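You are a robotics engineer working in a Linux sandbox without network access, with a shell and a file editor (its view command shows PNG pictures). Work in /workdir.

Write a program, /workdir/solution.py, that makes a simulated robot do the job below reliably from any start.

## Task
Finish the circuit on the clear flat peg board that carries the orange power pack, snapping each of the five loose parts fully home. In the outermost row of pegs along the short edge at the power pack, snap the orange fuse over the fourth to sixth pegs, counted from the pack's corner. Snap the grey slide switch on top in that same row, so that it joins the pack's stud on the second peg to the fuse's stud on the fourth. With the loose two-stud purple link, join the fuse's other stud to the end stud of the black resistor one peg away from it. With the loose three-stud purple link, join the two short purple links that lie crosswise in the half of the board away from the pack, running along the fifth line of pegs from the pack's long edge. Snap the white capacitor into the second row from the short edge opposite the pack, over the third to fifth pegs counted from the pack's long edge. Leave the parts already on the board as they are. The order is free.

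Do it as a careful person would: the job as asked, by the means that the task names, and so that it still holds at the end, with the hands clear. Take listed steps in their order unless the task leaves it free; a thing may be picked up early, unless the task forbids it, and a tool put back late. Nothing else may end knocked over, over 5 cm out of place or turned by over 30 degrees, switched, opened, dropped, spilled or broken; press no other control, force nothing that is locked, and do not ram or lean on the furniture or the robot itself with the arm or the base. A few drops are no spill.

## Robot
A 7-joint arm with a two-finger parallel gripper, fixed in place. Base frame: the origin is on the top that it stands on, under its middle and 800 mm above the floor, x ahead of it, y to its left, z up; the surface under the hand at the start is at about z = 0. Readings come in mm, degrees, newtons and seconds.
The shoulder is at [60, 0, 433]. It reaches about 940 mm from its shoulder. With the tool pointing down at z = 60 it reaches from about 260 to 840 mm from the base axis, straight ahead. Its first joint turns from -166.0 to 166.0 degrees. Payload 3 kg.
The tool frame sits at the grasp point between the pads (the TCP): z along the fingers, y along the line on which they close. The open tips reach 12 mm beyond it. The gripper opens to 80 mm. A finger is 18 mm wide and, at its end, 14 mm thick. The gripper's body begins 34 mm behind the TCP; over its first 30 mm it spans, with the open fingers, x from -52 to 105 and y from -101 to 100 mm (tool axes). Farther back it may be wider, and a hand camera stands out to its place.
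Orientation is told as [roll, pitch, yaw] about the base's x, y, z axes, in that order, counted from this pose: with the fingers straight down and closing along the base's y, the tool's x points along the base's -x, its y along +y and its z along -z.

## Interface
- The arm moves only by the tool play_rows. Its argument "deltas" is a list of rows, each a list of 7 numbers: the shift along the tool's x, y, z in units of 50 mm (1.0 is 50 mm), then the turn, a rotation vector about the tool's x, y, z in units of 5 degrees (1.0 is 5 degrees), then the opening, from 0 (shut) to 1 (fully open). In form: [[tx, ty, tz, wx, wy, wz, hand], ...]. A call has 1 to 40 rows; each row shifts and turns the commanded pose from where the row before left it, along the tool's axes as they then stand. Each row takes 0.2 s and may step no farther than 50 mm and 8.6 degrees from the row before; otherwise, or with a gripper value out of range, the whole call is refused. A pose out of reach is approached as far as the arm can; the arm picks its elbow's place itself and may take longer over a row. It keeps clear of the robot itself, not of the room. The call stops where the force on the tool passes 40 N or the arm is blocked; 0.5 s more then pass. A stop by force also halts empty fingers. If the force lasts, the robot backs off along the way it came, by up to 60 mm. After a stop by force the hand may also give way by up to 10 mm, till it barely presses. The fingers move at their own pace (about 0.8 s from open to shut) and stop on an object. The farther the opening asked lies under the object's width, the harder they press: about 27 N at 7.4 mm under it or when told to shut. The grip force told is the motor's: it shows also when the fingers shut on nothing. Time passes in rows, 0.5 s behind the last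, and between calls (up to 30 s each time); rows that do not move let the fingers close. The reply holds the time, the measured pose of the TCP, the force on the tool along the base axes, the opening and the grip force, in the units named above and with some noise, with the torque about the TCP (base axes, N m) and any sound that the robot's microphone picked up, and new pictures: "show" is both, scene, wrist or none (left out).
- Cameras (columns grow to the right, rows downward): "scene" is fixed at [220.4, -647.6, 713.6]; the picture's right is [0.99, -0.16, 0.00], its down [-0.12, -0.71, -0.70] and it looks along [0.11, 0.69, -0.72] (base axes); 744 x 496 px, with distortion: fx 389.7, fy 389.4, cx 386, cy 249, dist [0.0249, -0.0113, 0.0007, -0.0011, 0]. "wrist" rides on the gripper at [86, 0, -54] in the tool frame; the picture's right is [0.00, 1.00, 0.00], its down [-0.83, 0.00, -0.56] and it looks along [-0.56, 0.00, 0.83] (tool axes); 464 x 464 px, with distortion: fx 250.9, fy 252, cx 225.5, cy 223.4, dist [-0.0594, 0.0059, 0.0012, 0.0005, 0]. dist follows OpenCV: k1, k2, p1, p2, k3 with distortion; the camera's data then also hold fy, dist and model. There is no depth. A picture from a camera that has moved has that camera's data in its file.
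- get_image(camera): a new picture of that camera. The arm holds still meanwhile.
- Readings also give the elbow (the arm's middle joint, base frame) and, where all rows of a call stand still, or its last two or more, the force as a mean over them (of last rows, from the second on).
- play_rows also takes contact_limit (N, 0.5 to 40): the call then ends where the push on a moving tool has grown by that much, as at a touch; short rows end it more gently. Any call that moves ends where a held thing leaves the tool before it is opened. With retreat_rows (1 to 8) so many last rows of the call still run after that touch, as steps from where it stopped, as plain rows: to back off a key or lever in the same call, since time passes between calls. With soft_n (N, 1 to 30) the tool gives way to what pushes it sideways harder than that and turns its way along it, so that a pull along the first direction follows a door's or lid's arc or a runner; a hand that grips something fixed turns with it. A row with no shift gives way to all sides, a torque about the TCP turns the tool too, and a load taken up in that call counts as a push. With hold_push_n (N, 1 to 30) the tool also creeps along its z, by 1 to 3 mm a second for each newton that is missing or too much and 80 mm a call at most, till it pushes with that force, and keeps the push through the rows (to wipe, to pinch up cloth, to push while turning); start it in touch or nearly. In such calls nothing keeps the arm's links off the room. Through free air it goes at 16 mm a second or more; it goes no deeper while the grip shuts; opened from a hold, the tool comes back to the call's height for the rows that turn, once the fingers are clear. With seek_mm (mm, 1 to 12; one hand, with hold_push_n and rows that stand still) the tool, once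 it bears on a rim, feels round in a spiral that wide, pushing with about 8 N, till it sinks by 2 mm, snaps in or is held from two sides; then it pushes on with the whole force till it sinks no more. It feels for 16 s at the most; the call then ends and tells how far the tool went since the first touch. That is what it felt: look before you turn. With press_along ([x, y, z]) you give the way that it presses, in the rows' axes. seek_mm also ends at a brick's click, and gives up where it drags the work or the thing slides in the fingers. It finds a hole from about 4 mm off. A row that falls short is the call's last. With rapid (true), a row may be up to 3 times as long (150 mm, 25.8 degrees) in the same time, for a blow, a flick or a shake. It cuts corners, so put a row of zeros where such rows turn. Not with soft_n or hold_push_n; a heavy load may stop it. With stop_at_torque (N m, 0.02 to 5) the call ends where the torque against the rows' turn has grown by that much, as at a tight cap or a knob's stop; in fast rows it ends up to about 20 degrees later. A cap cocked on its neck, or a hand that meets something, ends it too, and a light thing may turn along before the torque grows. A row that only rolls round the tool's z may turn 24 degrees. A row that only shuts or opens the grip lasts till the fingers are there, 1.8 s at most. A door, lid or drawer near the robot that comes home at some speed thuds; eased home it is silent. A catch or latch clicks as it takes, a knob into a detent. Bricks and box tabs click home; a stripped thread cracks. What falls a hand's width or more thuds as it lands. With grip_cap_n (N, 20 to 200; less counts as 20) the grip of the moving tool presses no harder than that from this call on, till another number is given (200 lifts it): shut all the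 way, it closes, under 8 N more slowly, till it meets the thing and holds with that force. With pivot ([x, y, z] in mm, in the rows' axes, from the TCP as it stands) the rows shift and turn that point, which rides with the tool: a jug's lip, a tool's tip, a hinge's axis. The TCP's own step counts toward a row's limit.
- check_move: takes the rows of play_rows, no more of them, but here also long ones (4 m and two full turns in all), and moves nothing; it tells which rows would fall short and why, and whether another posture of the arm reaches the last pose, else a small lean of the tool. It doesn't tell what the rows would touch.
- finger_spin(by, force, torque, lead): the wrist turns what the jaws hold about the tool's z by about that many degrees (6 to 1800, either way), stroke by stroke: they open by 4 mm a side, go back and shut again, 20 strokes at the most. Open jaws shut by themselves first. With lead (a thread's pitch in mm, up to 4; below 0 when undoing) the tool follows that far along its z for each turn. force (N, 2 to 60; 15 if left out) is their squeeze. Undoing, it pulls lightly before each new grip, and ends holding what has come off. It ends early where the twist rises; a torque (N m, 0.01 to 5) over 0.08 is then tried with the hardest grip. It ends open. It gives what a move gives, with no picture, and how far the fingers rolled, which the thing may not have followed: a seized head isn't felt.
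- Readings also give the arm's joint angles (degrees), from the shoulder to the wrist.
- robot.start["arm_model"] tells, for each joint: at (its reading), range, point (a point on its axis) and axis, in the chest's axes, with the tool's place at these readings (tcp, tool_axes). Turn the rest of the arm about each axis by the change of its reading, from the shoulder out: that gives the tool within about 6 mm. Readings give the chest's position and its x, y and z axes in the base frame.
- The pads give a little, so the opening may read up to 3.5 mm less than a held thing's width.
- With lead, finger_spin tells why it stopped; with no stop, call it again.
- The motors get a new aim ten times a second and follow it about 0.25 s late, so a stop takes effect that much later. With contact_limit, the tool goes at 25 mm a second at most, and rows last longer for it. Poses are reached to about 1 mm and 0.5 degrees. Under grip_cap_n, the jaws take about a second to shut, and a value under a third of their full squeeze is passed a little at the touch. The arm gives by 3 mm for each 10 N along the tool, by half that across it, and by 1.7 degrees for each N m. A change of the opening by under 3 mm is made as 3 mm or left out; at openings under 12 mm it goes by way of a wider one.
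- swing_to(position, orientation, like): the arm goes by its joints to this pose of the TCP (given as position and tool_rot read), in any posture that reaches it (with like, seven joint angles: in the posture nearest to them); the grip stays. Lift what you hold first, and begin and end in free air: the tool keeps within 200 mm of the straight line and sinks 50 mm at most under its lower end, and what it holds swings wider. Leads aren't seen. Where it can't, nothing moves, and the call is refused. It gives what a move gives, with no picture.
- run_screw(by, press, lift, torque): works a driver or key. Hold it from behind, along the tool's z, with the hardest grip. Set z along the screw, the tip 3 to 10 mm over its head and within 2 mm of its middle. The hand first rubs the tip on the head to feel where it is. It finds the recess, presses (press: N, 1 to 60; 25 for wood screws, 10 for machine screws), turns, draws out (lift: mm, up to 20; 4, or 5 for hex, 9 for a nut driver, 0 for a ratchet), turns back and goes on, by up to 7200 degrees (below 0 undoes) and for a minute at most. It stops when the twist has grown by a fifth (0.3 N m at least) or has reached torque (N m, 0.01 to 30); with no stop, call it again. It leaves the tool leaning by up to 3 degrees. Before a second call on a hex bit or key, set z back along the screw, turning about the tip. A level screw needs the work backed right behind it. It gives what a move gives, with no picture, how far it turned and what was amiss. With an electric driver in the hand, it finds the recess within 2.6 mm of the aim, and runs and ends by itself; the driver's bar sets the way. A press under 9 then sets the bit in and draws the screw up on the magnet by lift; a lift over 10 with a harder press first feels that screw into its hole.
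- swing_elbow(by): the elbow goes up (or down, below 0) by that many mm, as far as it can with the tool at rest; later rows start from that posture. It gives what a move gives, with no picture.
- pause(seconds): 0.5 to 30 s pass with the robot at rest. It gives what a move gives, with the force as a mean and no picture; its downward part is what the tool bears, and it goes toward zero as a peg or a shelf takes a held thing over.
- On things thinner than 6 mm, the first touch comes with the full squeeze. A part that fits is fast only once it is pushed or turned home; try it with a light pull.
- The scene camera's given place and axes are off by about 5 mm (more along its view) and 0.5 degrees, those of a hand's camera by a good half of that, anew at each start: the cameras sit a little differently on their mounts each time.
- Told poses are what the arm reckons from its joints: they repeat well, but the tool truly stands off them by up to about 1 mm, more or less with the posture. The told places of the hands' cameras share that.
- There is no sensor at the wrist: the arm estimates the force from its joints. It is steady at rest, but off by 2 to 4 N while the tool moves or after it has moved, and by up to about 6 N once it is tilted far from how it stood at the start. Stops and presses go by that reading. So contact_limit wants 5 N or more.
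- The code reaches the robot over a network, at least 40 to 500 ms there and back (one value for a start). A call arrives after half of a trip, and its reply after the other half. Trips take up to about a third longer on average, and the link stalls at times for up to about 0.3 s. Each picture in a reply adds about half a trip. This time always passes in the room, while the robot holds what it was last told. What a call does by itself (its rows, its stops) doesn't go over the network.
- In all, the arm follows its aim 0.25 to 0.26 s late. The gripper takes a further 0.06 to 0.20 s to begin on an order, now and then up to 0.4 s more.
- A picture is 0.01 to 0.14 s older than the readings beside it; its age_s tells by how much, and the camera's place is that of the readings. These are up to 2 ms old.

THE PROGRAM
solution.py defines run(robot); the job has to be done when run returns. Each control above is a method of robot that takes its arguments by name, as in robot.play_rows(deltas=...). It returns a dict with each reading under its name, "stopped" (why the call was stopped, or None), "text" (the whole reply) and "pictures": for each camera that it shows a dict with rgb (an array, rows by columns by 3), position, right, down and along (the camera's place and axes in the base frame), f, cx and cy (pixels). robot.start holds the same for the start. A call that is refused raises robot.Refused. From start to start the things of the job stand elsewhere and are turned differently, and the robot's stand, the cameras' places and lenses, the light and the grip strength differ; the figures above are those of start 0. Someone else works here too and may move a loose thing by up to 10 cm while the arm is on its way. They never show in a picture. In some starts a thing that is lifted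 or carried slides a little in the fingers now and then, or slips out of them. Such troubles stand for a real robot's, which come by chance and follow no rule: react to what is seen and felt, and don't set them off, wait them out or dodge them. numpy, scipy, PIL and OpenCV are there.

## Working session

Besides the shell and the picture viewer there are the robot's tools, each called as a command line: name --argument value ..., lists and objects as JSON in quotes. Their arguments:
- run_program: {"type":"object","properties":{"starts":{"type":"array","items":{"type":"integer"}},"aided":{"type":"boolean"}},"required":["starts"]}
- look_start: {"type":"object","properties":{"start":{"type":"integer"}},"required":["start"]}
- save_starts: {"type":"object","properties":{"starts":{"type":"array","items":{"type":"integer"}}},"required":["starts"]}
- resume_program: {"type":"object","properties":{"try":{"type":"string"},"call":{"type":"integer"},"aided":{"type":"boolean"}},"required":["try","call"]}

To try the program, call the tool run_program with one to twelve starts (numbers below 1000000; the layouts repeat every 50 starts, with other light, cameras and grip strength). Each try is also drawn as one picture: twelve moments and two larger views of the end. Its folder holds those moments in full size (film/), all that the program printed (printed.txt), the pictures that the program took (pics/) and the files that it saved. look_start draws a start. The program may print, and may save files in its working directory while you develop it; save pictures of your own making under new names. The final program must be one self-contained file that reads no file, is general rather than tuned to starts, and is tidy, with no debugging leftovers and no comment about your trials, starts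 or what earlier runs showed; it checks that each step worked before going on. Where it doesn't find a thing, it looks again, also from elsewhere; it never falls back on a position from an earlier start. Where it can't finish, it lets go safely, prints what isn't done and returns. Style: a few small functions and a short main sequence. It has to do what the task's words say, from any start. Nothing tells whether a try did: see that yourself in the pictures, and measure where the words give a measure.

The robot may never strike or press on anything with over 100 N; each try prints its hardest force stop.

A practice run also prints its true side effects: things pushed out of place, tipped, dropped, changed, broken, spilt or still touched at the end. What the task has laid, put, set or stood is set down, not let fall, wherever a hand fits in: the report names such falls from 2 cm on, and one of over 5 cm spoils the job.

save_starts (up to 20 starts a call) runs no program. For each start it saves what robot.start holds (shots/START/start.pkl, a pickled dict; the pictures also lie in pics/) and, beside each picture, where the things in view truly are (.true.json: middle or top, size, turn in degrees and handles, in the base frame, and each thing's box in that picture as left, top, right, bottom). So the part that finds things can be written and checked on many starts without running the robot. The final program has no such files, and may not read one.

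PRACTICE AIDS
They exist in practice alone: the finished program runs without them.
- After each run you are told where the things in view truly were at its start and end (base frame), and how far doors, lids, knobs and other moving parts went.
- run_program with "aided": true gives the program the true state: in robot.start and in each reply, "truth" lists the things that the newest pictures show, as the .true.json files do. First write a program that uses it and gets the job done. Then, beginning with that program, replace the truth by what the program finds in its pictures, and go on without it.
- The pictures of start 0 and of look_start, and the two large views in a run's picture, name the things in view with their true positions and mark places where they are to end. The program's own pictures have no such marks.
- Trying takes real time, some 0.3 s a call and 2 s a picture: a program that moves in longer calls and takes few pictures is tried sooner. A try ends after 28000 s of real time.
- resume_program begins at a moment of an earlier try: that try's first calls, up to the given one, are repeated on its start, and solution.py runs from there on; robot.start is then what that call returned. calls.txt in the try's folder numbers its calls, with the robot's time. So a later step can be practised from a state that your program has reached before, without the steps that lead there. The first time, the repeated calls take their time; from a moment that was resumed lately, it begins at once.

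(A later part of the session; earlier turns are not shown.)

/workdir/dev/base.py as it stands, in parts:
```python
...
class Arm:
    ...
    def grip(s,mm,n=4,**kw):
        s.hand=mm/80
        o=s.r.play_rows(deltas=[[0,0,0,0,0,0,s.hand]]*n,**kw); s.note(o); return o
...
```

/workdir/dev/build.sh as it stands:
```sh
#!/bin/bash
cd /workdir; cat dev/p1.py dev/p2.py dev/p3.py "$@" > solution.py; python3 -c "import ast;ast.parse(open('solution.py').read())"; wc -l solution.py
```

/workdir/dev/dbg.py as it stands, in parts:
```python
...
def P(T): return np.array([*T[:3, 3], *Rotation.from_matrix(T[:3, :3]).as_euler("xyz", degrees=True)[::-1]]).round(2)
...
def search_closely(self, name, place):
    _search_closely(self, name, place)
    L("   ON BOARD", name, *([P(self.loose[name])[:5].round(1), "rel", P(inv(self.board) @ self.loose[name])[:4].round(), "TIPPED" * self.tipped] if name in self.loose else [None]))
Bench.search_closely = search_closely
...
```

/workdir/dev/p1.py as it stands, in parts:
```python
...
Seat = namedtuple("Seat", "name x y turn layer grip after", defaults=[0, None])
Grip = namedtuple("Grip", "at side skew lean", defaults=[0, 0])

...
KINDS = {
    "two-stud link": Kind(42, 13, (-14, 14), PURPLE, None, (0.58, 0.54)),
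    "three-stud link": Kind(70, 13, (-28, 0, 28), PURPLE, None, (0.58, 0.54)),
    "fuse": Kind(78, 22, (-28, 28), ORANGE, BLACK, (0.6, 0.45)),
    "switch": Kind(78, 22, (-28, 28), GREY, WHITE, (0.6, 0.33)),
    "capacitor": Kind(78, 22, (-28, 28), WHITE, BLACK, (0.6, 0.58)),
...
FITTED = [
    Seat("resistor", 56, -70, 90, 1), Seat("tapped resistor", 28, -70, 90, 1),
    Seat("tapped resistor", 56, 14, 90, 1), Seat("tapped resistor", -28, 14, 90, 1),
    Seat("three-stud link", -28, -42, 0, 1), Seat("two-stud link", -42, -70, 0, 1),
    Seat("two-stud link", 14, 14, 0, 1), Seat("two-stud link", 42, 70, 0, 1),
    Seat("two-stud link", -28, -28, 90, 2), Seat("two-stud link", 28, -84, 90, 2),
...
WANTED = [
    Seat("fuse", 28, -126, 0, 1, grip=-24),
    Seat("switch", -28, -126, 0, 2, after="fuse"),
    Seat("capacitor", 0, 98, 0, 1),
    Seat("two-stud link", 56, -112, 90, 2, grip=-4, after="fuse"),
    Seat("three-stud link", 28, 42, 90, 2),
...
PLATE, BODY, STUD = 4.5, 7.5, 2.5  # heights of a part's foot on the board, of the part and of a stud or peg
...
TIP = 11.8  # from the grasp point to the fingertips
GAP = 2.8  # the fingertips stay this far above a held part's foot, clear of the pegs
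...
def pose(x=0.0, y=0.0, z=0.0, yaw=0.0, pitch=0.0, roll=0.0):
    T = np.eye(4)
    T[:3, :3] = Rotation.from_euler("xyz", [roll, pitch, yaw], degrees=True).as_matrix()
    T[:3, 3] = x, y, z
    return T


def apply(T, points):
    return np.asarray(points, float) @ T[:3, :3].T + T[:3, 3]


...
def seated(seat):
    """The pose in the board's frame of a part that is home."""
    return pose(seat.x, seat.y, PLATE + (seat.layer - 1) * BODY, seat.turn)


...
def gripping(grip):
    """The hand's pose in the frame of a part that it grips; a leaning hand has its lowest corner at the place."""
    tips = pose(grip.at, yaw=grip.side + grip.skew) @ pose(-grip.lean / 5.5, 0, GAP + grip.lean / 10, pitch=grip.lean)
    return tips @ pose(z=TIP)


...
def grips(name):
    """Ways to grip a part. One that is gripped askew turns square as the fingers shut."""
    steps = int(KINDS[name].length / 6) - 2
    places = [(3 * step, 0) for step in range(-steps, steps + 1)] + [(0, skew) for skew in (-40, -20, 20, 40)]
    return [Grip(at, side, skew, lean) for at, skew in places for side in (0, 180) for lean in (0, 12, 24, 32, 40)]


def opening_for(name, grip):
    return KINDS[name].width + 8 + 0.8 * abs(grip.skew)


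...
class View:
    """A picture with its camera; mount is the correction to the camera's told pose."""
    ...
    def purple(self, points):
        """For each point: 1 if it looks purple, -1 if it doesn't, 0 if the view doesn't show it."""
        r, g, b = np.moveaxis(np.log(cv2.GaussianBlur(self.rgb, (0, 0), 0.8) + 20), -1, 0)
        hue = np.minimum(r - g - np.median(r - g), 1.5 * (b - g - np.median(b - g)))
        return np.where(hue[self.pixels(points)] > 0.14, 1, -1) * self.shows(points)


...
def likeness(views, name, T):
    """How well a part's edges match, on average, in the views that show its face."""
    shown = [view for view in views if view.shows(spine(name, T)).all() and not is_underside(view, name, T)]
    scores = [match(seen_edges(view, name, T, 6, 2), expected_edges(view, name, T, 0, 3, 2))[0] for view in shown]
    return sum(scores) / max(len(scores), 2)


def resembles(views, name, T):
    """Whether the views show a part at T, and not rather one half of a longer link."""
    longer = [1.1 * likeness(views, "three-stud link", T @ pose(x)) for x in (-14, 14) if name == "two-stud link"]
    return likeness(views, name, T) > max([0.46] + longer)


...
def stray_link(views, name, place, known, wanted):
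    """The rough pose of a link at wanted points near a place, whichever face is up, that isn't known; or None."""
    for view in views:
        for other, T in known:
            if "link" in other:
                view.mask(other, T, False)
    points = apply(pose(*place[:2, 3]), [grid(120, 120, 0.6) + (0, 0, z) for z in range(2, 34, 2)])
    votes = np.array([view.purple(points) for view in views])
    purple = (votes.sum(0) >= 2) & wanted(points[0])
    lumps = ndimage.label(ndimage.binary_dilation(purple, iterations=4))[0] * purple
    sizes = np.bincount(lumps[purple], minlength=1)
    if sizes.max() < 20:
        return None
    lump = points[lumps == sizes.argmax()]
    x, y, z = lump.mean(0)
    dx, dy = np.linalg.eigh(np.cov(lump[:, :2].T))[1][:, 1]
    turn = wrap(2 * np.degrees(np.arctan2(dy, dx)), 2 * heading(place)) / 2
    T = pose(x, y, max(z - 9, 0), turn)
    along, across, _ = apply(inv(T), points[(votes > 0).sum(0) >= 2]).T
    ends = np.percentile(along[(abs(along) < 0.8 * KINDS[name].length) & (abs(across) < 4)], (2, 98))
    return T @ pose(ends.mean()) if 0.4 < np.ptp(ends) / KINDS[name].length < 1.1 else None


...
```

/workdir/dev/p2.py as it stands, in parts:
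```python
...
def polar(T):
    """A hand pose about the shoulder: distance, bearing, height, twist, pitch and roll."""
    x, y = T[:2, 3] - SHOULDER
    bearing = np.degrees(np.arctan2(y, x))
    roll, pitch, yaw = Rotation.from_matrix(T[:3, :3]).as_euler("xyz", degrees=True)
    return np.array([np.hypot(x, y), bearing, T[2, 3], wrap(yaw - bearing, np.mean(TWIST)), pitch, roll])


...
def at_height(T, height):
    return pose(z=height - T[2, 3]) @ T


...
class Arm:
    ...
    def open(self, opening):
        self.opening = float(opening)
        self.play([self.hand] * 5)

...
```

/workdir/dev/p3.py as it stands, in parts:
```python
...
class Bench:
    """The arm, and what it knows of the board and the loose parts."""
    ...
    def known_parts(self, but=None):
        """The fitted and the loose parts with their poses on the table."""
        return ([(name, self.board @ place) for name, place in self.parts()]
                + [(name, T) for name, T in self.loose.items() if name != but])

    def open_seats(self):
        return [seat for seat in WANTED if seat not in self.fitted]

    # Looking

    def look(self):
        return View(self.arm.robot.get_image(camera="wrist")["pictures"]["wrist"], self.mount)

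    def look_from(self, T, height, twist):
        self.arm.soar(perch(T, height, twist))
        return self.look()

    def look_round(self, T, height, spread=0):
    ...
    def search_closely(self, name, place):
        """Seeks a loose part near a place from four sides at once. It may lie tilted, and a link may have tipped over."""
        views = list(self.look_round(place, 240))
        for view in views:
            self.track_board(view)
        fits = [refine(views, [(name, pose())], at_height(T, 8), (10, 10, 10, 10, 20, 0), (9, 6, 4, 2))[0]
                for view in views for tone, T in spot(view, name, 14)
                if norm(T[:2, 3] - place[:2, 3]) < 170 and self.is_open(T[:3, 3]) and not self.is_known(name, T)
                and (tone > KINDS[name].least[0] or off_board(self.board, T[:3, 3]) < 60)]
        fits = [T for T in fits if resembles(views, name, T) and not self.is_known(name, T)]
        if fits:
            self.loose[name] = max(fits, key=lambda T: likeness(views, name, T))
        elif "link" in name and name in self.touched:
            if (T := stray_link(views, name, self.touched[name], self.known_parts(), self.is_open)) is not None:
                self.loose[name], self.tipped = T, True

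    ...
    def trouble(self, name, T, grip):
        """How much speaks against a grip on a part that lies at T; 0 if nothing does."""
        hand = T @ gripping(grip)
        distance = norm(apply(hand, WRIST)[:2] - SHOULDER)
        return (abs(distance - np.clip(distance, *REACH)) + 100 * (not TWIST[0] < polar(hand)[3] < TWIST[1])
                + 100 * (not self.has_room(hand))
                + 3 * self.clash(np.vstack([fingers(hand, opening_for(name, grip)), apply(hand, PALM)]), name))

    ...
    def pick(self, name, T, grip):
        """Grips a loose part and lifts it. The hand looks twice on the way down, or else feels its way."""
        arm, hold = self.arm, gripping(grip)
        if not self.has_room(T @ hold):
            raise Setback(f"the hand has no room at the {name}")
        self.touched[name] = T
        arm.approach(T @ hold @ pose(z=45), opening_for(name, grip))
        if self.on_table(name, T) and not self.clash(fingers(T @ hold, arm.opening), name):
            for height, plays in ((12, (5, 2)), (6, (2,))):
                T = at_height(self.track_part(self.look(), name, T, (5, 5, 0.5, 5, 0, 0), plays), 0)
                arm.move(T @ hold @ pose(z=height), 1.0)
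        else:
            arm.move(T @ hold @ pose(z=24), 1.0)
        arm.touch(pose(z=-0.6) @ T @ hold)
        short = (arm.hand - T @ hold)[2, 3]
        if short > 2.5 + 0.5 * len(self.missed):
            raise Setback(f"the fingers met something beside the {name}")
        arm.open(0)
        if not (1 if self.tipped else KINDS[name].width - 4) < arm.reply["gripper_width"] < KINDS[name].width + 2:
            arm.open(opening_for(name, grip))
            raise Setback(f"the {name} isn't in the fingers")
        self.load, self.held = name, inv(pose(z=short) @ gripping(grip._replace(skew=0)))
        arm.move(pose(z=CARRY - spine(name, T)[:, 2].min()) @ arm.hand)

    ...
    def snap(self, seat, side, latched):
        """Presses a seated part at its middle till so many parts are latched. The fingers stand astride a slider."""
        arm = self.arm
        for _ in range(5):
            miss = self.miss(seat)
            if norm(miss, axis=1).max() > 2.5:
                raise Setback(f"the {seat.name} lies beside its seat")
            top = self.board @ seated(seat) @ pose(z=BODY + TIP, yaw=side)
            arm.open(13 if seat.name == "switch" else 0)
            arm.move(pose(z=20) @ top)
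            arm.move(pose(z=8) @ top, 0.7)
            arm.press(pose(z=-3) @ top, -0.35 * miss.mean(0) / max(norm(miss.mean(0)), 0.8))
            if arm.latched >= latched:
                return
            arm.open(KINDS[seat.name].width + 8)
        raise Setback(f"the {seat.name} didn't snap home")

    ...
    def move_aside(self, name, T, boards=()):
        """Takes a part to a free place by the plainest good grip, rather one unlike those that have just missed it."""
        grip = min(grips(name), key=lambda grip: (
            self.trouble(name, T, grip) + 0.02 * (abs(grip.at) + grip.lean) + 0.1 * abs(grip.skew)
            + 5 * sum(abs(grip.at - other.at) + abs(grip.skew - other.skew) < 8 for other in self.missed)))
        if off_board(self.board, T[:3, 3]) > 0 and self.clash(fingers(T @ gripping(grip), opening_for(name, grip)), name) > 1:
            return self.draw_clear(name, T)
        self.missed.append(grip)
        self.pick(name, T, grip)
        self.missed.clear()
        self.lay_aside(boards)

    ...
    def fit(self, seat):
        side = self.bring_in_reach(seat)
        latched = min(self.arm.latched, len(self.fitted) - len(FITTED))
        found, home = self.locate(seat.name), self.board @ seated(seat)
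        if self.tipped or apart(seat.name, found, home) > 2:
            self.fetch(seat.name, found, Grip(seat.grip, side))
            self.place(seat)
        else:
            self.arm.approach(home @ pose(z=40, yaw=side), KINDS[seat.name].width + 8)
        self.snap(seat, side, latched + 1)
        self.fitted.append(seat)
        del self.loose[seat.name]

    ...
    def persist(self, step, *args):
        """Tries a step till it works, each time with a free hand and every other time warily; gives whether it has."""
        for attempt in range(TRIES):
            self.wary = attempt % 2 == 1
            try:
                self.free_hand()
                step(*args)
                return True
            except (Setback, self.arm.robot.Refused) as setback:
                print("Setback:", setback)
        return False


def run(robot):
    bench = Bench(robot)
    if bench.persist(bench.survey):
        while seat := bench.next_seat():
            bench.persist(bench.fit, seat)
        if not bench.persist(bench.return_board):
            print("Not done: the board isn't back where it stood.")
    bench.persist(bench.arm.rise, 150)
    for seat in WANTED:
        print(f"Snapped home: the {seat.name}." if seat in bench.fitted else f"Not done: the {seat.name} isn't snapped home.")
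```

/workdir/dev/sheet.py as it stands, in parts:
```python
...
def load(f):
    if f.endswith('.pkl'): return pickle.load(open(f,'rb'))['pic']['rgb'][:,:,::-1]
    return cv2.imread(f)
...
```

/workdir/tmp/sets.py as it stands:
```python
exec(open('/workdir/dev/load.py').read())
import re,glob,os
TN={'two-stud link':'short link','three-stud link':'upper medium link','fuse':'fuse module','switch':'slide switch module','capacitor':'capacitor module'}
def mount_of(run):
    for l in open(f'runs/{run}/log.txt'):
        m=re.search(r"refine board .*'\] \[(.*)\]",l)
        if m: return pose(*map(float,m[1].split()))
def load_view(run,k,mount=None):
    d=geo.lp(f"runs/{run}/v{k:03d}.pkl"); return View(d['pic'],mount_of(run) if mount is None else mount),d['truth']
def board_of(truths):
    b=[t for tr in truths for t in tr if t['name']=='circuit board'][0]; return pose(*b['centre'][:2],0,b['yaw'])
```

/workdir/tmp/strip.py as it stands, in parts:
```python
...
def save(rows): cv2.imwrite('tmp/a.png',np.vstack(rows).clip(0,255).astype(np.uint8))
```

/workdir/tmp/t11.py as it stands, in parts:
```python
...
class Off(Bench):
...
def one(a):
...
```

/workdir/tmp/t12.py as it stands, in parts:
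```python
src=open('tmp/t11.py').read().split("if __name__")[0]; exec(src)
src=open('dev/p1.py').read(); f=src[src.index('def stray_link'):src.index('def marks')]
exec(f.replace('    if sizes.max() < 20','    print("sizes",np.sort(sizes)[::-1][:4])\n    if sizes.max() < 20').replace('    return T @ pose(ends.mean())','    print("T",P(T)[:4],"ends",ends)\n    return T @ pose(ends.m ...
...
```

```bash
cd /workdir; python3 - <<'E'
import re
p=open('dev/p1.py').read()
def sub(s,a,b):
    assert s.count(a)==1,(s.count(a),a)
    return s.replace(a,b)
p=sub(p,'''Grip = namedtuple("Grip", "at side skew lean", defaults=[0, 0])''','''Grip = namedtuple("Grip", "at side skew lean across", defaults=[0, 0, 0])''')
p=sub(p,'''    tips = pose(grip.at, yaw=grip.side + grip.skew) @ pose(-grip.lean / 5.5, 0, GAP + grip.lean / 10, pitch=grip.lean)
    return tips @ pose(z=TIP)
''','''    place = pose(grip.at, grip.across, yaw=grip.side + grip.skew)
    return place @ pose(-grip.lean / 5.5, 0, GAP + grip.lean / 10, pitch=grip.lean) @ pose(z=TIP)
''')
p=sub(p,'''    """Ways to grip a part. One that is gripped askew turns square as the fingers shut."""
    steps = int(KINDS[name].length / 6) - 2
    places = [(3 * step, 0) for step in range(-steps, steps + 1)] + [(0, skew) for skew in (-40, -20, 20, 40)]
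    return [Grip(at, side, skew, lean) for at, skew in places for side in (0, 180) for lean in (0, 12, 24, 32, 40)]


def opening_for(name, grip):
    return KINDS[name].width + 8 + 0.8 * abs(grip.skew)
''','''    """Ways to grip a part by its sides, or a link by its ends. One that is gripped askew turns square as the fingers shut."""
    steps = int(KINDS[name].length / 6) - 2
    ways = [Grip(3 * step, 0) for step in range(-steps, steps + 1)] + [Grip(0, 0, skew) for skew in (-40, -20, 20, 40)]
    ways += [Grip(0, 90, across=across) for across in (-8, -4, 0, 4, 8) if "link" in name]
    return [way._replace(side=way.side + turn, lean=lean) for way in ways for turn in (0, 180) for lean in (0, 12, 24, 32, 40)]


def span(name, grip):
    return KINDS[name].length if grip.side % 180 else KINDS[name].width


def opening_for(name, grip):
    return span(name, grip) + 8 + 0.8 * abs(grip.skew)
''')
p=sub(p,'''    """Whether the views show a part at T, and not rather one half of a longer link."""
    longer = [1.1 * likeness(views, "three-stud link", T @ pose(x)) for x in (-14, 14) if name == "two-stud link"]
    return likeness(views, name, T) > max([0.46] + longer)
''','''    """Whether the views show a part at T. A link has to be purple, and not just one half of a longer link."""
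    bands = [[at - x, y, BODY] for at in KINDS[name].studs[1:] for x in (6.5, 21.5) for y in range(-4, 5, 2)]
    if "link" in name and sum(view.purple(apply(T, bands)).sum() for view in views) <= 0:
        return False
    longer = [1.1 * likeness(views, "three-stud link", T @ pose(x)) for x in (-14, 14) if name == "two-stud link"]
    return likeness(views, name, T) > max([0.46] + longer)


def is_on_edge(views, name, T):
    """Whether a link rests on one of its long edges, with its face aslant."""
    flat, *aslant = (likeness(views, name, T @ pose(z=BODY, roll=roll) @ pose(z=-BODY)) for roll in (0, -45, 45))
    return max(aslant) > flat
''')
p=sub(p,'''    return T @ pose(ends.mean()) if 0.4 < np.ptp(ends) / KINDS[name].length < 1.1 else None
''','''    share = np.ptp(ends) / KINDS[name].length
    return T @ pose(ends.mean() * (share < 1.1)) if share > 0.4 else None
''')
open('dev/p1.py','w').write(p)
p=open('dev/p3.py').read()
p=sub(p,'''            self.loose[name] = max(fits, key=lambda T: likeness(views, name, T))
''','''            self.loose[name] = max(fits, key=lambda T: likeness(views, name, T))
            self.tipped = "link" in name and is_on_edge(views, name, self.loose[name])
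''')
p=sub(p,'''        if not (1 if self.tipped else KINDS[name].width - 4) < arm.reply["gripper_width"] < KINDS[name].width + 2:''',
'''        if not (1 if self.tipped else span(name, grip) - 4) < arm.reply["gripper_width"] < span(name, grip) + 2:''')
p=sub(p,'''            if norm(miss, axis=1).max() > 2.5:''','''            if norm(miss, axis=1).max() > 3.5:''')
p=sub(p,'''        grip = min(grips(name), key=lambda grip: (
            self.trouble(name, T, grip) + 0.02 * (abs(grip.at) + grip.lean) + 0.1 * abs(grip.skew)
            + 5 * sum(abs(grip.at - other.at) + abs(grip.skew - other.skew) < 8 for other in self.missed)))
''','''        grip = min(grips(name), key=lambda grip: (
            self.trouble(name, T, grip) + 0.02 * (abs(grip.at) + grip.side % 180 + grip.lean) + 0.1 * abs(grip.skew + grip.across)
            + 5 * sum(abs(grip.at - other.at) + abs(opening_for(name, grip) - opening_for(name, other)) < 8 for other in self.missed)))
''')
p=sub(p,'''            except (Setback, self.arm.robot.Refused) as setback:''','''            except Exception as setback:''')
open('dev/p3.py','w').write(p)
E
time python3 tmp/t11.py
```

```text
032_start13 two 299 t84 -> tipped err 1 dz -1 
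032_start13 thr 403 t164 -> tipped err 5 dz -2 
032_start9 two 322 t90 -> tipped err 1 dz 2 
032_start9 thr 411 t90 -> tipped err 13 dz -2 
045_start110 two 259 t25 -> upright err 3 dz 0 
045_start110 thr 367 t1 -> upright err 1 dz 1 
045_start113 two 160 t135 -> tipped err 2 dz 0 
045_start113 two 198 t150 -> tipped err 4 dz 1 
045_start113 two 214 t150 -> tipped err 4 dz 1 
045_start113 thr 277 t9 -> upright err 0 dz -0 
045_start116 two 190 t0 -> upright err 0 dz 0 
045_start116 thr 275 t69 -> tipped err 2 dz 0 
045_start9 two 197 t155 -> tipped err 1 dz -4 
045_start9 thr 639 t161 -> tipped err 6 dz -2 
046_start116 two 185 t0 -> upright err 1 dz 0 
046_start116 thr 271 t134 -> tipped err 0 dz -2 
046_start51 thr 92 t8 -> upright err 2 dz 1 
046_start51 two 392 t0 -> upright err 1 dz -0 
046_start58 thr 93 t18 -> upright err 2 dz -0 
046_start58 two 289 t0 -> upright err 1 dz -0 
046_start62 thr 113 t7 -> upright err 2 dz 0 
046_start62 two 304 t37 -> tipped err 3 dz 1 
046_start62 two 322 t36 -> tipped err 2 dz 1 
046_start62 two 356 t0 -> upright err 2 dz 0 
046_start62 two 372 t0 -> upright err 1 dz 0 
046_start67 two 192 t0 -> upright err 1 dz 1 
046_start67 thr 328 t8 -> upright err 2 dz 0 
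046_start9 two 236 t0 -> upright err 0 dz 0 
046_start9 two 256 t0 -> upright err 0 dz 0 
046_start9 two 364 t165 -> upright err 140 dz -10 
046_start9 thr 442 t155 -> upright err 77 dz 8 
real	1m47.666s
user	3m21.682s
sys	0m1.536s
```

```bash
cd /workdir; cat > tmp/t21.py <<'E'
import sys; sys.argv=['x','v']
exec(open('/workdir/tmp/t11.py').read().split("if __name__")[0])
for a in pickle.load(open('tmp/onboard.pkl','rb'))[-2:]:
    print(one(a))
    run,name,ks,p,tilt=a
    vs,trs=zip(*[load_view(run,k) for k in ks]); b=Off(list(vs),trs,name,p); b.search_closely(name,b.touched[name]); print(P(inv(b.board)@b.loose[name]))
    print({(x['name'][:7],tuple(apply(inv(b.board),x['centre']).round()),x['tilt']) for tr in trs for x in tr if 'link' in x['name']})
from PIL import Image
W=Image.new('RGB',(464*4,300))
for i,v in enumerate(vs): W.paste(Image.fromarray(v.rgb.astype(np.uint8)).crop((0,0,464,300)),(464*i,0))
W.save('tmp/a.png')
E
python3 tmp/t21.py | sed 's/np.float64//g'
```

```text
046_start9 two 364 t165 -> upright err 140 dz -10 [d140 0.83 [1. 1.]] [d109 0.58 [0.5 0.4]] [d19 0.38x [0. 0.]]
[-173.29   46.81   -0.84 -131.79    0.57    0.  ]
{('short l', ((-28.0), (-29.0), (17.0)), 0), ('short l', ((-174.0), (47.0), (5.0)), 0), ('short l', ((42.0), (70.0), (10.0)), 0), ('short l', ((-37.0), (13.0), (15.0)), 165), ('short l', ((-253.0), (330.0), (110.0)), 72), ('lower m', ((-27.0), (-42.0), (10.0)), 0), ('short l', ((-42.0), (-71.0), (10.0)), 0)}
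046_start9 thr 442 t155 -> upright err 77 dz 8 [d104 0.50x [0. 0. 1. 1.]] [d77 0.47 [1.  1.  0.7 0. ]] [d125 0.43x [0.8 0.8 0.2 0. ]] [d127 0.43x [0.  0.3 0.8 0.8]] [d51 0.40x [0.8 0.8 0.  0. ]] [d36 0.38x [0.  0.2 0.8 0.8]]
[ 56.17 -13.65  11.78 135.32 -18.05   0.  ]
{('short l', ((-38.0), (14.0), (14.0)), 165), ('lower m', ((-28.0), (-42.0), (10.0)), 0), ('upper m', ((-2.0), (37.0), (9.0)), 155), ('short l', ((66.0), (-24.0), (13.0)), 18), ('short l', ((-42.0), (-70.0), (10.0)), 0), ('short l', ((37.0), (-82.0), (18.0)), 2), ('short l', ((42.0), (69.0), (10.0)), 0), ('short l', ((-28.0), (-28.0), (17.0)), 0), ('short l', ((56.0), (-113.0), (17.0)), 0)}
```

View /workdir/tmp/a.png

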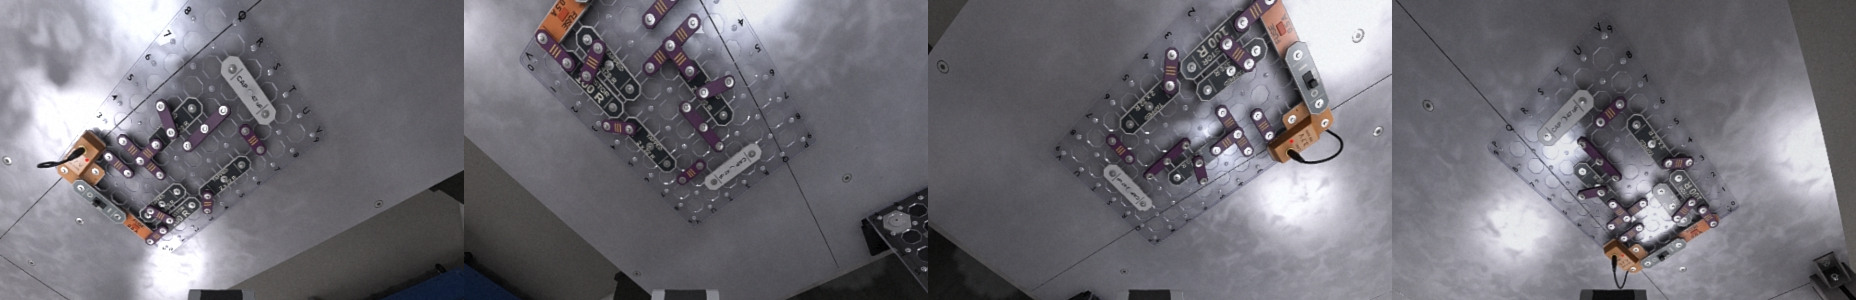

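```bash
cd /workdir; cat > dev/x8.py <<'E'

# ---- development: takes over in the middle of an earlier try (aided)
TN={'two-stud link':'short link','three-stud link':'upper medium link','fuse':'fuse module','switch':'slide switch module','capacitor':'capacitor module'}
_truths = []
_look = Bench.look
def look(self):
    o = self.arm.robot.get_image(camera="wrist"); _truths.extend(x for x in o["truth"] if "centre" in x)
    return View(o["pictures"]["wrist"], self.mount)
Bench.look = look
_survey = Bench.survey
ONLY = ("two-stud link", "three-stud link")
def survey(self):
    search, self.search = self.search, lambda *a: None
    self.arm.open(80); _survey(self); self.search = search
    near = lambda x, s: norm(np.array(x["centre"]) - (self.board @ seated(s) @ pose(z=5))[:3, 3]) < 4
    for s in WANTED:
        if any(x["name"] == TN[s.name] and near(x, s) for x in _truths):
            self.fitted.append(s); self.tried.append(s); self.arm.latched += 1; self.loose.pop(s.name, None)
    for s in self.open_seats():
        xs = [x for x in _truths if x["name"] == TN[s.name] and x["centre"][2] < 40 and not any(near(x, f) for f in self.fitted)]
        if xs:
            self.touched[s.name] = self.loose[s.name] = pose(*xs[0]["centre"][:2], 30, xs[0]["yaw"] + 90) @ pose(4, 3)
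            if xs[0]["tilt"] == 0 and xs[0]["centre"][2] < 7: self.loose[s.name] = at_height(self.loose[s.name], 0)
        if s.name not in ONLY: self.tried.append(s)
    self.bearings += [polar(T)[1] for T in self.loose.values()]
    print("fitted", [s.name for s in self.fitted[len(FITTED):]])
Bench.survey = survey
E
sed -i 's/^ONLY = .*/ONLY = ("two-stud link",)/' dev/x8.py; dev/build.sh dev/dbg.py dev/x8.py; for r in 046_start62 046_start9 045_start113; do echo == $r; python3 dev/L.py $r | grep -n -E "DROPPED|test drop" ; grep -E "^#[0-9]+ .*place/open" runs/$r/log.txt | cut -c1-50; done
```

```text
1237 solution.py
== 046_start62
3: DROPPED at [-2.35 57.61 30.2 89.94 0.03 0. ]
4:!! SETBACK test drop
7: DROPPED at [ 71.24 -92.48 29.2 89.86 -0.02 0.01]
8:!! SETBACK test drop
#107 persist/fit/place/open t243.5 [525.2, 39.4, 4
#108 persist/fit/place/open t245.9 [525.2, 39.4, 4
#298 persist/fit/place/open t599.5 [611.8, 116.1, 
#299 persist/fit/place/open t602.0 [611.7, 116.1, 
== 046_start9
5: DROPPED at [ 41.41 -75.29 30.2 98.35 -0.01 0.01]
6:!! SETBACK test drop
22: DROPPED at [23.07 41.39 29.5 89.92 0. -0. ]
23:!! SETBACK test drop
#230 persist/fit/place/open t408.6 [441.1, -371.2,
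#231 persist/fit/place/open t410.9 [441.1, -371.2,
#436 persist/fit/place/open t797.1 [541.0, -344.3,
#437 persist/fit/place/open t799.4 [541.0, -344.3,
== 045_start113
1: DROPPED at [ 14.03 -95.16 30.3 105.2 0.01 -0. ]
2:!! SETBACK test drop
28: DROPPED at [ 5.33 22.68 29.8 86.97 -0.01 -0.02]
29:!! SETBACK test drop
#154 persist/fit/place/open t226.0 [544.7, 485.7, 
#155 persist/fit/place/open t228.2 [544.7, 485.7, 
#271 persist/fit/place/open t444.1 [470.1, 581.4, 
#272 persist/fit/place/open t446.1 [470.1, 581.4, 
```

resume_program --try "runs/047_start103" --call 144 --aided true

```text
start 103: the program ran to its end; ended at 409 s after 97 calls; force stops 0; side effects: link h tipped; picture: runs/050_start103/film.png
truly, at the start (base frame, mm): circuit board middle [759.0, 273.0, 4.0], turned -128.0 degrees; upper medium link middle [615.0, 120.0, 5.0], turned -45.0 degrees; short link middle [530.0, 205.0, 5.0], turned -45.0 degrees; short link middle [703.0, 246.0, 17.0], turned -128.0 degrees; resistor module middle [670.0, 272.0, 10.0], turned -128.0 degrees; tapped resistor middle [736.0, 220.0, 10.0], turned -128.0 degrees; short link middle [676.0, 302.0, 17.0], turned -128.0 degrees; tapped resistor middle [687.0, 294.0, 10.0], turned -128.0 degrees; main switch middle [549.0, 370.0, 12.0], slid to 0.0 (shut 0.0, open 6.0); slide switch module middle [551.0, 368.0, 5.0], turned -45.0 degrees; short link middle [762.0, 254.0, 10.0], turned -128.0 degrees; short link middle [789.0, 197.0, 10.0], turned -128.0 degrees; short link middle [754.0, 313.0, 17.0], turned -128.0 degrees; lower medium link middle [743.0, 321.0, 10.0], turned -128.0 degrees; tapped resistor middle [787.0, 287.0, 10.0], turned -128.0 degrees; short link middle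 [729.0, 349.0, 10.0], turned -128.0 degrees
truly, at the end (base frame, mm): circuit board middle [761.0, 274.0, 4.0], turned -128.0 degrees; short link middle [544.0, 204.0, 6.0], turned -46.0 degrees; upper medium link middle [615.0, 120.0, 5.0], turned -45.0 degrees; resistor module middle [671.0, 273.0, 10.0], turned -128.0 degrees; short link middle [704.0, 247.0, 17.0], turned -128.0 degrees; short link middle [677.0, 304.0, 17.0], turned -128.0 degrees; fuse module middle [644.0, 330.0, 10.0], turned -128.0 degrees; tapped resistor middle [688.0, 295.0, 10.0], turned -128.0 degrees; tapped resistor middle [737.0, 221.0, 10.0], turned -128.0 degrees; slide switch module middle [679.0, 374.0, 17.0], turned -128.0 degrees; short link middle [763.0, 255.0, 10.0], turned -128.0 degrees; short link middle [756.0, 314.0, 17.0], turned -128.0 degrees; lower medium link middle [745.0, 322.0, 10.0], turned -128.0 degrees; short link middle [731.0, 350.0, 10.0], turned -128.0 degrees; short link middle [790.0, 198.0, 10.0], turned -128.0 degrees; jack plug middle [750.0, 385.0, 35.0], turned -128.0 degrees
truly, parts that move: main switch slides from 0 (shut) to 6 (open) mm: 0 at the start, 0 to 0 on the way, 0 at the end
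fitted ['fuse', 'switch']
# 30 Setback: the two-stud link isn't where it was expected
Setback: can't multiply sequence by non-int of type 'numpy.bool'
# 48 Setback: the two-stud link isn't where it was expected
Setback: can't multiply sequence by non-int of type 'numpy.bool'
# 66 Setback: the two-stud link isn't where it was expected
Setback: can't multiply sequence by non-int of type 'numpy.bool'
# 84 Setback: the two-stud link isn't where it was expected
Setback: can't multiply sequence by non-int of type 'numpy.bool'
Snapped home: the fuse.
Snapped home: the switch.
Not done: the capacitor isn't snapped home.
Not done: the two-stud link isn't snapped home.
Not done: the three-stud link isn't snapped home.
```

```bash
cd /workdir; sed -i 's/"TIPPED" \* self.tipped/"TIPPED" * bool(self.tipped)/' dev/dbg.py; dev/build.sh dev/dbg.py dev/x8.py
```

```text
1237 solution.py
```

resume_program --try "runs/047_start103" --call 144 --aided true

```text
start 103: the program ran to its end; ended at 451 s after 119 calls; force stops 0; side effects: none; picture: runs/051_start103/film.png
truly, at the start (base frame, mm): circuit board middle [759.0, 273.0, 4.0], turned -128.0 degrees; upper medium link middle [615.0, 120.0, 5.0], turned -45.0 degrees; short link middle [530.0, 205.0, 5.0], turned -45.0 degrees; short link middle [703.0, 246.0, 17.0], turned -128.0 degrees; resistor module middle [670.0, 272.0, 10.0], turned -128.0 degrees; tapped resistor middle [736.0, 220.0, 10.0], turned -128.0 degrees; short link middle [676.0, 302.0, 17.0], turned -128.0 degrees; tapped resistor middle [687.0, 294.0, 10.0], turned -128.0 degrees; main switch middle [549.0, 370.0, 12.0], slid to 0.0 (shut 0.0, open 6.0); slide switch module middle [551.0, 368.0, 5.0], turned -45.0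 degrees; short link middle [762.0, 254.0, 10.0], turned -128.0 degrees; short link middle [789.0, 197.0, 10.0], turned -128.0 degrees; short link middle [754.0, 313.0, 17.0], turned -128.0 degrees; lower medium link middle [743.0, 321.0, 10.0], turned -128.0 degrees; tapped resistor middle [787.0, 287.0, 10.0], turned -128.0 degrees; short link middle [729.0, 349.0, 10.0], turned -128.0 degrees
truly, at the end (base frame, mm): circuit board middle [761.0, 274.0, 4.0], turned -128.0 degrees; short link middle [638.0, 299.0, 17.0], turned 52.0 degrees; short link middle [678.0, 304.0, 17.0], turned -128.0 degrees; fuse module middle [644.0, 329.0, 10.0], turned -128.0 degrees; resistor module middle [671.0, 273.0, 10.0], turned -128.0 degrees; tapped resistor middle [689.0, 295.0, 10.0], turned -128.0 degrees; main switch middle [681.0, 376.0, 25.0], slid to 0.0 (shut 0.0, open 6.0); short link middle [704.0, 247.0, 17.0], turned -128.0 degrees; slide switch module middle [679.0, 374.0, 17.0], turned -127.0 degrees; short link middle [732.0, 350.0, 10.0], turned -128.0 degrees; lower medium link middle [745.0, 322.0, 10.0], turned -128.0 degrees; short link middle [756.0, 313.0, 17.0], turned -128.0 degrees; jack plug middle [750.0, 385.0, 35.0], turned -128.0 degrees; lead middle [733.0, 416.0, 43.0]; tapped resistor middle [738.0, 221.0, 10.0], turned -128.0 degrees; power pack middle [726.0, 389.0, 16.0], turned -128.0 degrees
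truly, parts that move: main switch slides from 0 (shut) to 6 (open) mm: 0 at the start, 0 to 0 on the way, 0 at the end
fitted ['fuse', 'switch']
# 30 Setback: the two-stud link isn't where it was expected
Snapped home: the fuse.
Snapped home: the switch.
Not done: the capacitor isn't snapped home.
Snapped home: the two-stud link.
Not done: the three-stud link isn't snapped home.
```

resume_program --try "runs/046_start62" --call 301 --aided true

```text
start 62: the program ran to its end; ended at 786 s after 88 calls; force stops 1, the hardest at 40 N; side effects: work board was pushed out of place; picture: runs/052_start62/film.png
truly, at the start (base frame, mm): circuit board middle [583.0, 41.0, 4.0], turned 91.0 degrees; main switch middle [400.0, 223.0, 12.0], slid to 0.0 (shut 0.0, open 6.0); fuse module middle [480.0, 220.0, 5.0], turned -90.0 degrees; short link middle [513.0, 82.0, 10.0], turned 91.0 degrees; slide switch module middle [400.0, 220.0, 5.0], turned -90.0 degrees; tapped resistor middle [568.0, 97.0, 10.0], turned 91.0 degrees; capacitor module middle [560.0, 220.0, 6.0], turned -90.0 degrees; short link middle [569.0, 55.0, 10.0], turned 91.0 degrees; short link middle [610.0, 97.0, 17.0], turned 91.0 degrees; tapped resistor middle [569.0, 13.0, 10.0], turned 91.0 degrees; short link middle [270.0, 120.0, 5.0], turned -90.0 degrees; short link middle [611.0, 13.0, 17.0], turned 91.0 degrees; resistor module middle [652.0, 98.0, 10.0], turned 91.0 degrees; tapped resistor middle [653.0, 70.0, 10.0], turned 91.0 degrees; short link middle [667.0, 70.0, 17.0], turned 91.0 degrees; lower medium link middle [625.0, 13.0, 10.0], turned 91.0 degrees
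truly, at the end (base frame, mm): circuit board middle [519.0, 41.0, 4.0], turned 92.0 degrees; short link middle [629.0, 100.0, 17.0], turned -88.0 degrees; short link middle [602.0, 71.0, 17.0], turned 92.0 degrees; fuse module middle [644.0, 73.0, 10.0], turned 92.0 degrees; resistor module middle [587.0, 99.0, 10.0], turned 92.0 degrees; tapped resistor middle [588.0, 71.0, 10.0], turned 92.0 degrees; main switch middle [645.0, 14.0, 25.0], slid to 0.0 (shut 0.0, open 6.0); short link middle [545.0, 98.0, 17.0], turned 92.0 degrees; slide switch module middle [645.0, 17.0, 17.0], turned 92.0 degrees; short link middle [590.0, 1.0, 10.0], turned 92.0 degrees; lower medium link middle [561.0, 14.0, 10.0], turned 92.0 degrees; short link middle [547.0, 14.0, 17.0], turned 92.0 degrees; jack plug middle [598.0, -37.0, 35.0], turned 92.0 degrees; lead middle [630.0, -51.0, 43.0]; tapped resistor middle [503.0, 96.0, 10.0], turned 92.0 degrees; medium link middle [781.0, 122.0, 43.0], turned -90.0 degrees
truly, parts that move: main switch slides from 0 (shut) to 6 (open) mm: 0 at the start, 0 to 0 on the way, 0 at the end
fitted ['fuse', 'switch', 'capacitor', 'three-stud link']
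Snapped home: the fuse.
Snapped home: the switch.
Snapped home: the capacitor.
Snapped home: the two-stud link.
Snapped home: the three-stud link.
```

resume_program --try "runs/046_start9" --call 233 --aided true

```text
start 9: the program ran to its end; ended at 667 s after 131 calls; force stops 0; side effects: none; picture: runs/053_start9/film.png
truly, at the start (base frame, mm): circuit board middle [474.0, -287.0, 4.0], turned -51.0 degrees; fuse module middle [480.0, 170.0, 5.0], turned -90.0 degrees; capacitor module middle [560.0, 170.0, 6.0], turned -90.0 degrees; main switch middle [400.0, 173.0, 12.0], slid to 0.0 (shut 0.0, open 6.0); slide switch module middle [400.0, 170.0, 5.0], turned -90.0 degrees; short link middle [803.0, -12.0, 110.0], turned -90.0 degrees; short link middle [270.0, 70.0, 5.0], turned -90.0 degrees; short link middle [803.0, -40.0, 110.0], turned -90.0 degrees; medium link middle [781.0, 72.0, 43.0], turned -90.0 degrees; red led module middle [815.0, -68.0, 150.0], turned -90.0 degrees; upper medium link middle [270.0, -50.0, 5.0], turned -90.0 degrees; tapped resistor middle [467.0, -257.0, 10.0], turned -51.0 degrees; short link middle [555.0, -276.0, 10.0], turned -51.0 degrees; short link middle [435.0, -283.0, 17.0], turned -51.0 degrees; jack plug middle [363.0, -273.0, 35.0], turned -51.0 degrees; short link middle [494.0, -289.0, 10.0], turned -51.0 degrees
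truly, at the end (base frame, mm): circuit board middle [474.0, -292.0, 4.0], turned -52.0 degrees; short link middle [421.0, -406.0, 17.0], turned -52.0 degrees; short link middle [425.0, -366.0, 17.0], turned -52.0 degrees; fuse module middle [392.0, -392.0, 10.0], turned -52.0 degrees; resistor module middle [454.0, -380.0, 10.0], turned -52.0 degrees; tapped resistor middle [436.0, -358.0, 10.0], turned -52.0 degrees; main switch middle [356.0, -346.0, 25.0], slid to 0.0 (shut 0.0, open 6.0); short link middle [487.0, -354.0, 17.0], turned -52.0 degrees; slide switch module middle [358.0, -348.0, 17.0], turned -52.0 degrees; short link middle [393.0, -303.0, 10.0], turned -52.0 degrees; lower medium link middle [424.0, -296.0, 10.0], turned -52.0 degrees; short link middle [435.0, -288.0, 17.0], turned -52.0 degrees; jack plug middle [364.0, -277.0, 35.0], turned -52.0 degrees; lead middle [329.0, -285.0, 43.0]; tapped resistor middle [520.0, -328.0, 10.0], turned -52.0 degrees; power pack middle [354.0, -299.0, 16.0], turned -52.0 degrees
truly, parts that move: main switch slides from 0 (shut) to 6 (open) mm: 0 at the start, 0 to 0 on the way, 0 at the end
fitted ['fuse', 'switch', 'capacitor']
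# 61 Setback: stopped in row 12: the held thing left the tool; the commanded pose is now the measured one
Snapped home: the fuse.
Snapped home: the switch.
Snapped home: the capacitor.
Snapped home: the two-stud link.
Not done: the three-stud link isn't snapped home.
```

resume_program --try "runs/045_start113" --call 157 --aided true

```text
start 113: the program ran to its end; ended at 794 s after 295 calls; force stops 0; side effects: none; picture: runs/054_start113/film.png
truly, at the start (base frame, mm): circuit board middle [479.0, 560.0, 4.0], turned 33.0 degrees; lead middle [457.0, 417.0, 43.0]; jack plug middle [453.0, 452.0, 35.0], turned 33.0 degrees; upper medium link middle [350.0, 320.0, 5.0], turned 0.0 degrees; power pack middle [474.0, 440.0, 16.0], turned 33.0 degrees; short link middle [481.0, 478.0, 10.0], turned 33.0 degrees; short link middle [548.0, 504.0, 17.0], turned 33.0 degrees; lower medium link middle [478.0, 510.0, 10.0], turned 33.0 degrees; short link middle [470.0, 521.0, 17.0], turned 33.0 degrees; tapped resistor middle [540.0, 516.0, 10.0], turned 33.0 degrees; short link middle [230.0, 320.0, 5.0], turned 0.0 degrees; resistor module middle [564.0, 531.0, 10.0], turned 33.0 degrees; tapped resistor middle [448.0, 557.0, 10.0], turned 33.0 degrees; short link middle [541.0, 567.0, 17.0], turned 33.0 degrees; short link middle [483.0, 579.0, 10.0], turned 33.0 degrees; tapped resistor middle [519.0, 602.0, 10.0], turned 33.0 degrees
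truly, at the end (base frame, mm): circuit board middle [471.0, 564.0, 4.0], turned 33.0 degrees; short link middle [578.0, 500.0, 17.0], turned 34.0 degrees; short link middle [540.0, 509.0, 17.0], turned 33.0 degrees; fuse module middle [564.0, 471.0, 10.0], turned 39.0 degrees; resistor module middle [556.0, 535.0, 10.0], turned 33.0 degrees; tapped resistor middle [532.0, 520.0, 10.0], turned 33.0 degrees; main switch middle [513.0, 440.0, 26.0], slid to 0.0 (shut 0.0, open 6.0); slide switch module middle [515.0, 443.0, 18.0], turned 46.0 degrees; short link middle [533.0, 571.0, 17.0], turned 33.0 degrees; short link middle [473.0, 482.0, 10.0], turned 33.0 degrees; lower medium link middle [470.0, 513.0, 10.0], turned 33.0 degrees; short link middle [462.0, 525.0, 17.0], turned 33.0 degrees; jack plug middle [445.0, 456.0, 35.0], turned 33.0 degrees; lead middle [450.0, 421.0, 43.0]; tapped resistor middle [510.0, 606.0, 10.0], turned 33.0 degrees; power pack middle [466.0, 443.0, 16.0], turned 33.0 degrees
truly, parts that move: main switch slides from 0 (shut) to 6 (open) mm: 0 at the start, 0 to 0 on the way, 0 at the end
fitted ['fuse', 'switch', 'capacitor']
# 38 Setback: the fingers met something beside the two-stud link
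# 54 Setback: the fingers met something beside the two-stud link
# 72 Setback: the fingers met something beside the two-stud link
# 88 Setback: the fingers met something beside the two-stud link
# 106 Setback: the fingers met something beside the two-stud link
# 122 Setback: the fingers met something beside the two-stud link
# 238 Setback: the board has moved
Snapped home: the fuse.
Snapped home: the switch.
Snapped home: the capacitor.
Snapped home: the two-stud link.
Not done: the three-stud link isn't snapped home.
```

```bash
cd /workdir; for r in $(ls runs | tail -4); do echo == $r; python3 dev/L.py $r; done
```

```text
== 051_start103
 DROP-TRUTH short [544.0 204.0 6.0] t48
!! SETBACK the two-stud link isnt where it was expected
 ON BOARD two-stud link [545.9 203.6 1.5 44. 0.2] rel [ 189. -126. 1. 172.] TIPPED
 DROP-TRUTH short [545.0 202.0 7.0] t90
 ON BOARD two-stud link [546.2 202.8 1.3 113.1 0. ] rel [ 190. -127. 1. -119.] TIPPED
 ROLL two-stud link [546.2 202.8 0. 23.1]
 ON BOARD two-stud link [547.1 203.5 0. 113.1 0. ] rel [ 188. -126. 0. -119.] 
== 052_start62
 ON BOARD two-stud link [607.6 117.8 5. -0.8 0.2] rel [ 74. -93. 5. -93.] TIPPED
== 053_start9
 ON BOARD two-stud link [ 445.1 -367.4 11.7 49.6 0.1] rel [ 42. -73. 12. 101.] 
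#61 place/carry/travel/move t547.8 [466.7 -440.6 44.1] [-0.1 -0.3 -27.1] F [-0.2 0.0 0.6] w 0.0 18.9 stopped in row 12: the held thing left the tool
!! SETBACK stopped in row 12: the held thing left the tool
 ON BOARD two-stud link [ 471.6 -429.9 0. 45.8 0.2] rel [109. -90. 0. 97.] 
 ON BOARD two-stud link [ 501.6 -459. 0. 45.7 0.5] rel [147. -85. 0. 97.] 
== 054_start113
 DROP-TRUTH short [538.0 485.0 11.0] t135
 ON BOARD two-stud link [537.7 483. 5.9 121.6 0. ] rel [ 8. -97. 6. 89.] TIPPED
 PICK two-stud link (0 0 -40 12 0) trouble 30.0
!! SETBACK the fingers met something beside the two-stud link
 DROP-TRUTH short [538.0 485.0 10.0] t148
 ON BOARD two-stud link [539.8 481.4 5.5 119.4 0. ] rel [ 9. -99. 6. 86.] TIPPED
 PICK two-stud link (0 0 -20 24 0) trouble 37.3
!! SETBACK the fingers met something beside the two-stud link
 DROP-TRUTH short [538.0 485.0 10.0] t150
 ON BOARD two-stud link [539.2 480.3 5.9 116.9 0. ] rel [ 9. -100. 6. 84.] TIPPED
 PICK two-stud link (0 0 -40 12 0) trouble 30.2
!! SETBACK the fingers met something beside the two-stud link
 ON BOARD two-stud link [539. 481.3 5.7 120. 0. ] rel [ 9. -99. 6. 87.] TIPPED
 PICK two-stud link (0 90 0 32 -8) trouble 31.0
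!! SETBACK the fingers met something beside the two-stud link
 ON BOARD two-stud link [539.3 480.7 6. 119.4 0. ] rel [ 9. -99. 6. 86.] TIPPED
 PICK two-stud link (0 0 -20 24 0) trouble 35.9
!! SETBACK the fingers met something beside the two-stud link
 ON BOARD two-stud link [538.8 480.9 5.6 117.9 0. ] rel [ 9. -99. 6. 85.] TIPPED
 PICK two-stud link (0 0 -20 24 0) trouble 37.0
!! SETBACK the fingers met something beside the two-stud link
 ON BOARD two-stud link [538.9 480.2 5.6 116.3 0. ] rel [ 9. -100. 6. 84.] TIPPED
 PICK two-stud link (0 0 -40 12 0) trouble 30.9
#141 move_aside/pick/pick/open t524.0 [539.4 481.0 26.1] [0.0 11.9 76.4] F [0.2 0.1 0.1] w 7.2 32.9 mean force: [0.34 -0.1 1.14] heard: pop pop
 DROP-TRUTH short [519.0 275.0 5.0] t155
 ON BOARD two-stud link [520. 274.7 1.9 165.9 0. ] rel [-118. -262. 2. 133.] TIPPED
 DROP-TRUTH short [519.0 274.0 5.0] t155
 ON BOARD two-stud link [519.4 273.7 4.1 122. 0. ] rel [-119. -263. 4. 89.] TIPPED
 ROLL two-stud link [519.4 273.7 0. 32. ]
 DROP-TRUTH short [522.0 275.0 7.0] t90
 ON BOARD two-stud link [522.6 274.6 0. 121.2 0. ] rel [-116. -264. 0. 88.] TIPPED
 ROLL two-stud link [522.6 274.6 0. 31.2]
!! SETBACK the board has moved
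 ON BOARD two-stud link [324.7 489.6 -0.1 143.4 -0.3] rel [-162. 17. -0. 111.] 
```

```bash
cd /workdir; python3 - <<'E'
p=open('dev/p3.py').read()
a='''        print(f"Snapped home: the {seat.name}." if seat in bench.fitted else f"Not done: the {seat.name} isn't snapped home.")
'''
assert a in p
p=p.replace(a,a+'''    if bench.arm.latched < bench.count():
        print("Not done: a part that was home was heard to come loose.")
''')
a='''        latched = min(self.arm.latched, len(self.fitted) - len(FITTED))'''
assert a in p
p=p.replace(a,'''        latched = min(self.arm.latched, self.count())''')
a='''    # Looking
'''
p=p.replace(a,'''    def count(self):
        """How many parts have been snapped home."""
        return len(self.fitted) - len(FITTED)

    # Looking
''')
open('dev/p3.py','w').write(p)
E
dev/build.sh dev/dbg.py
```

```text
1216 solution.py
```

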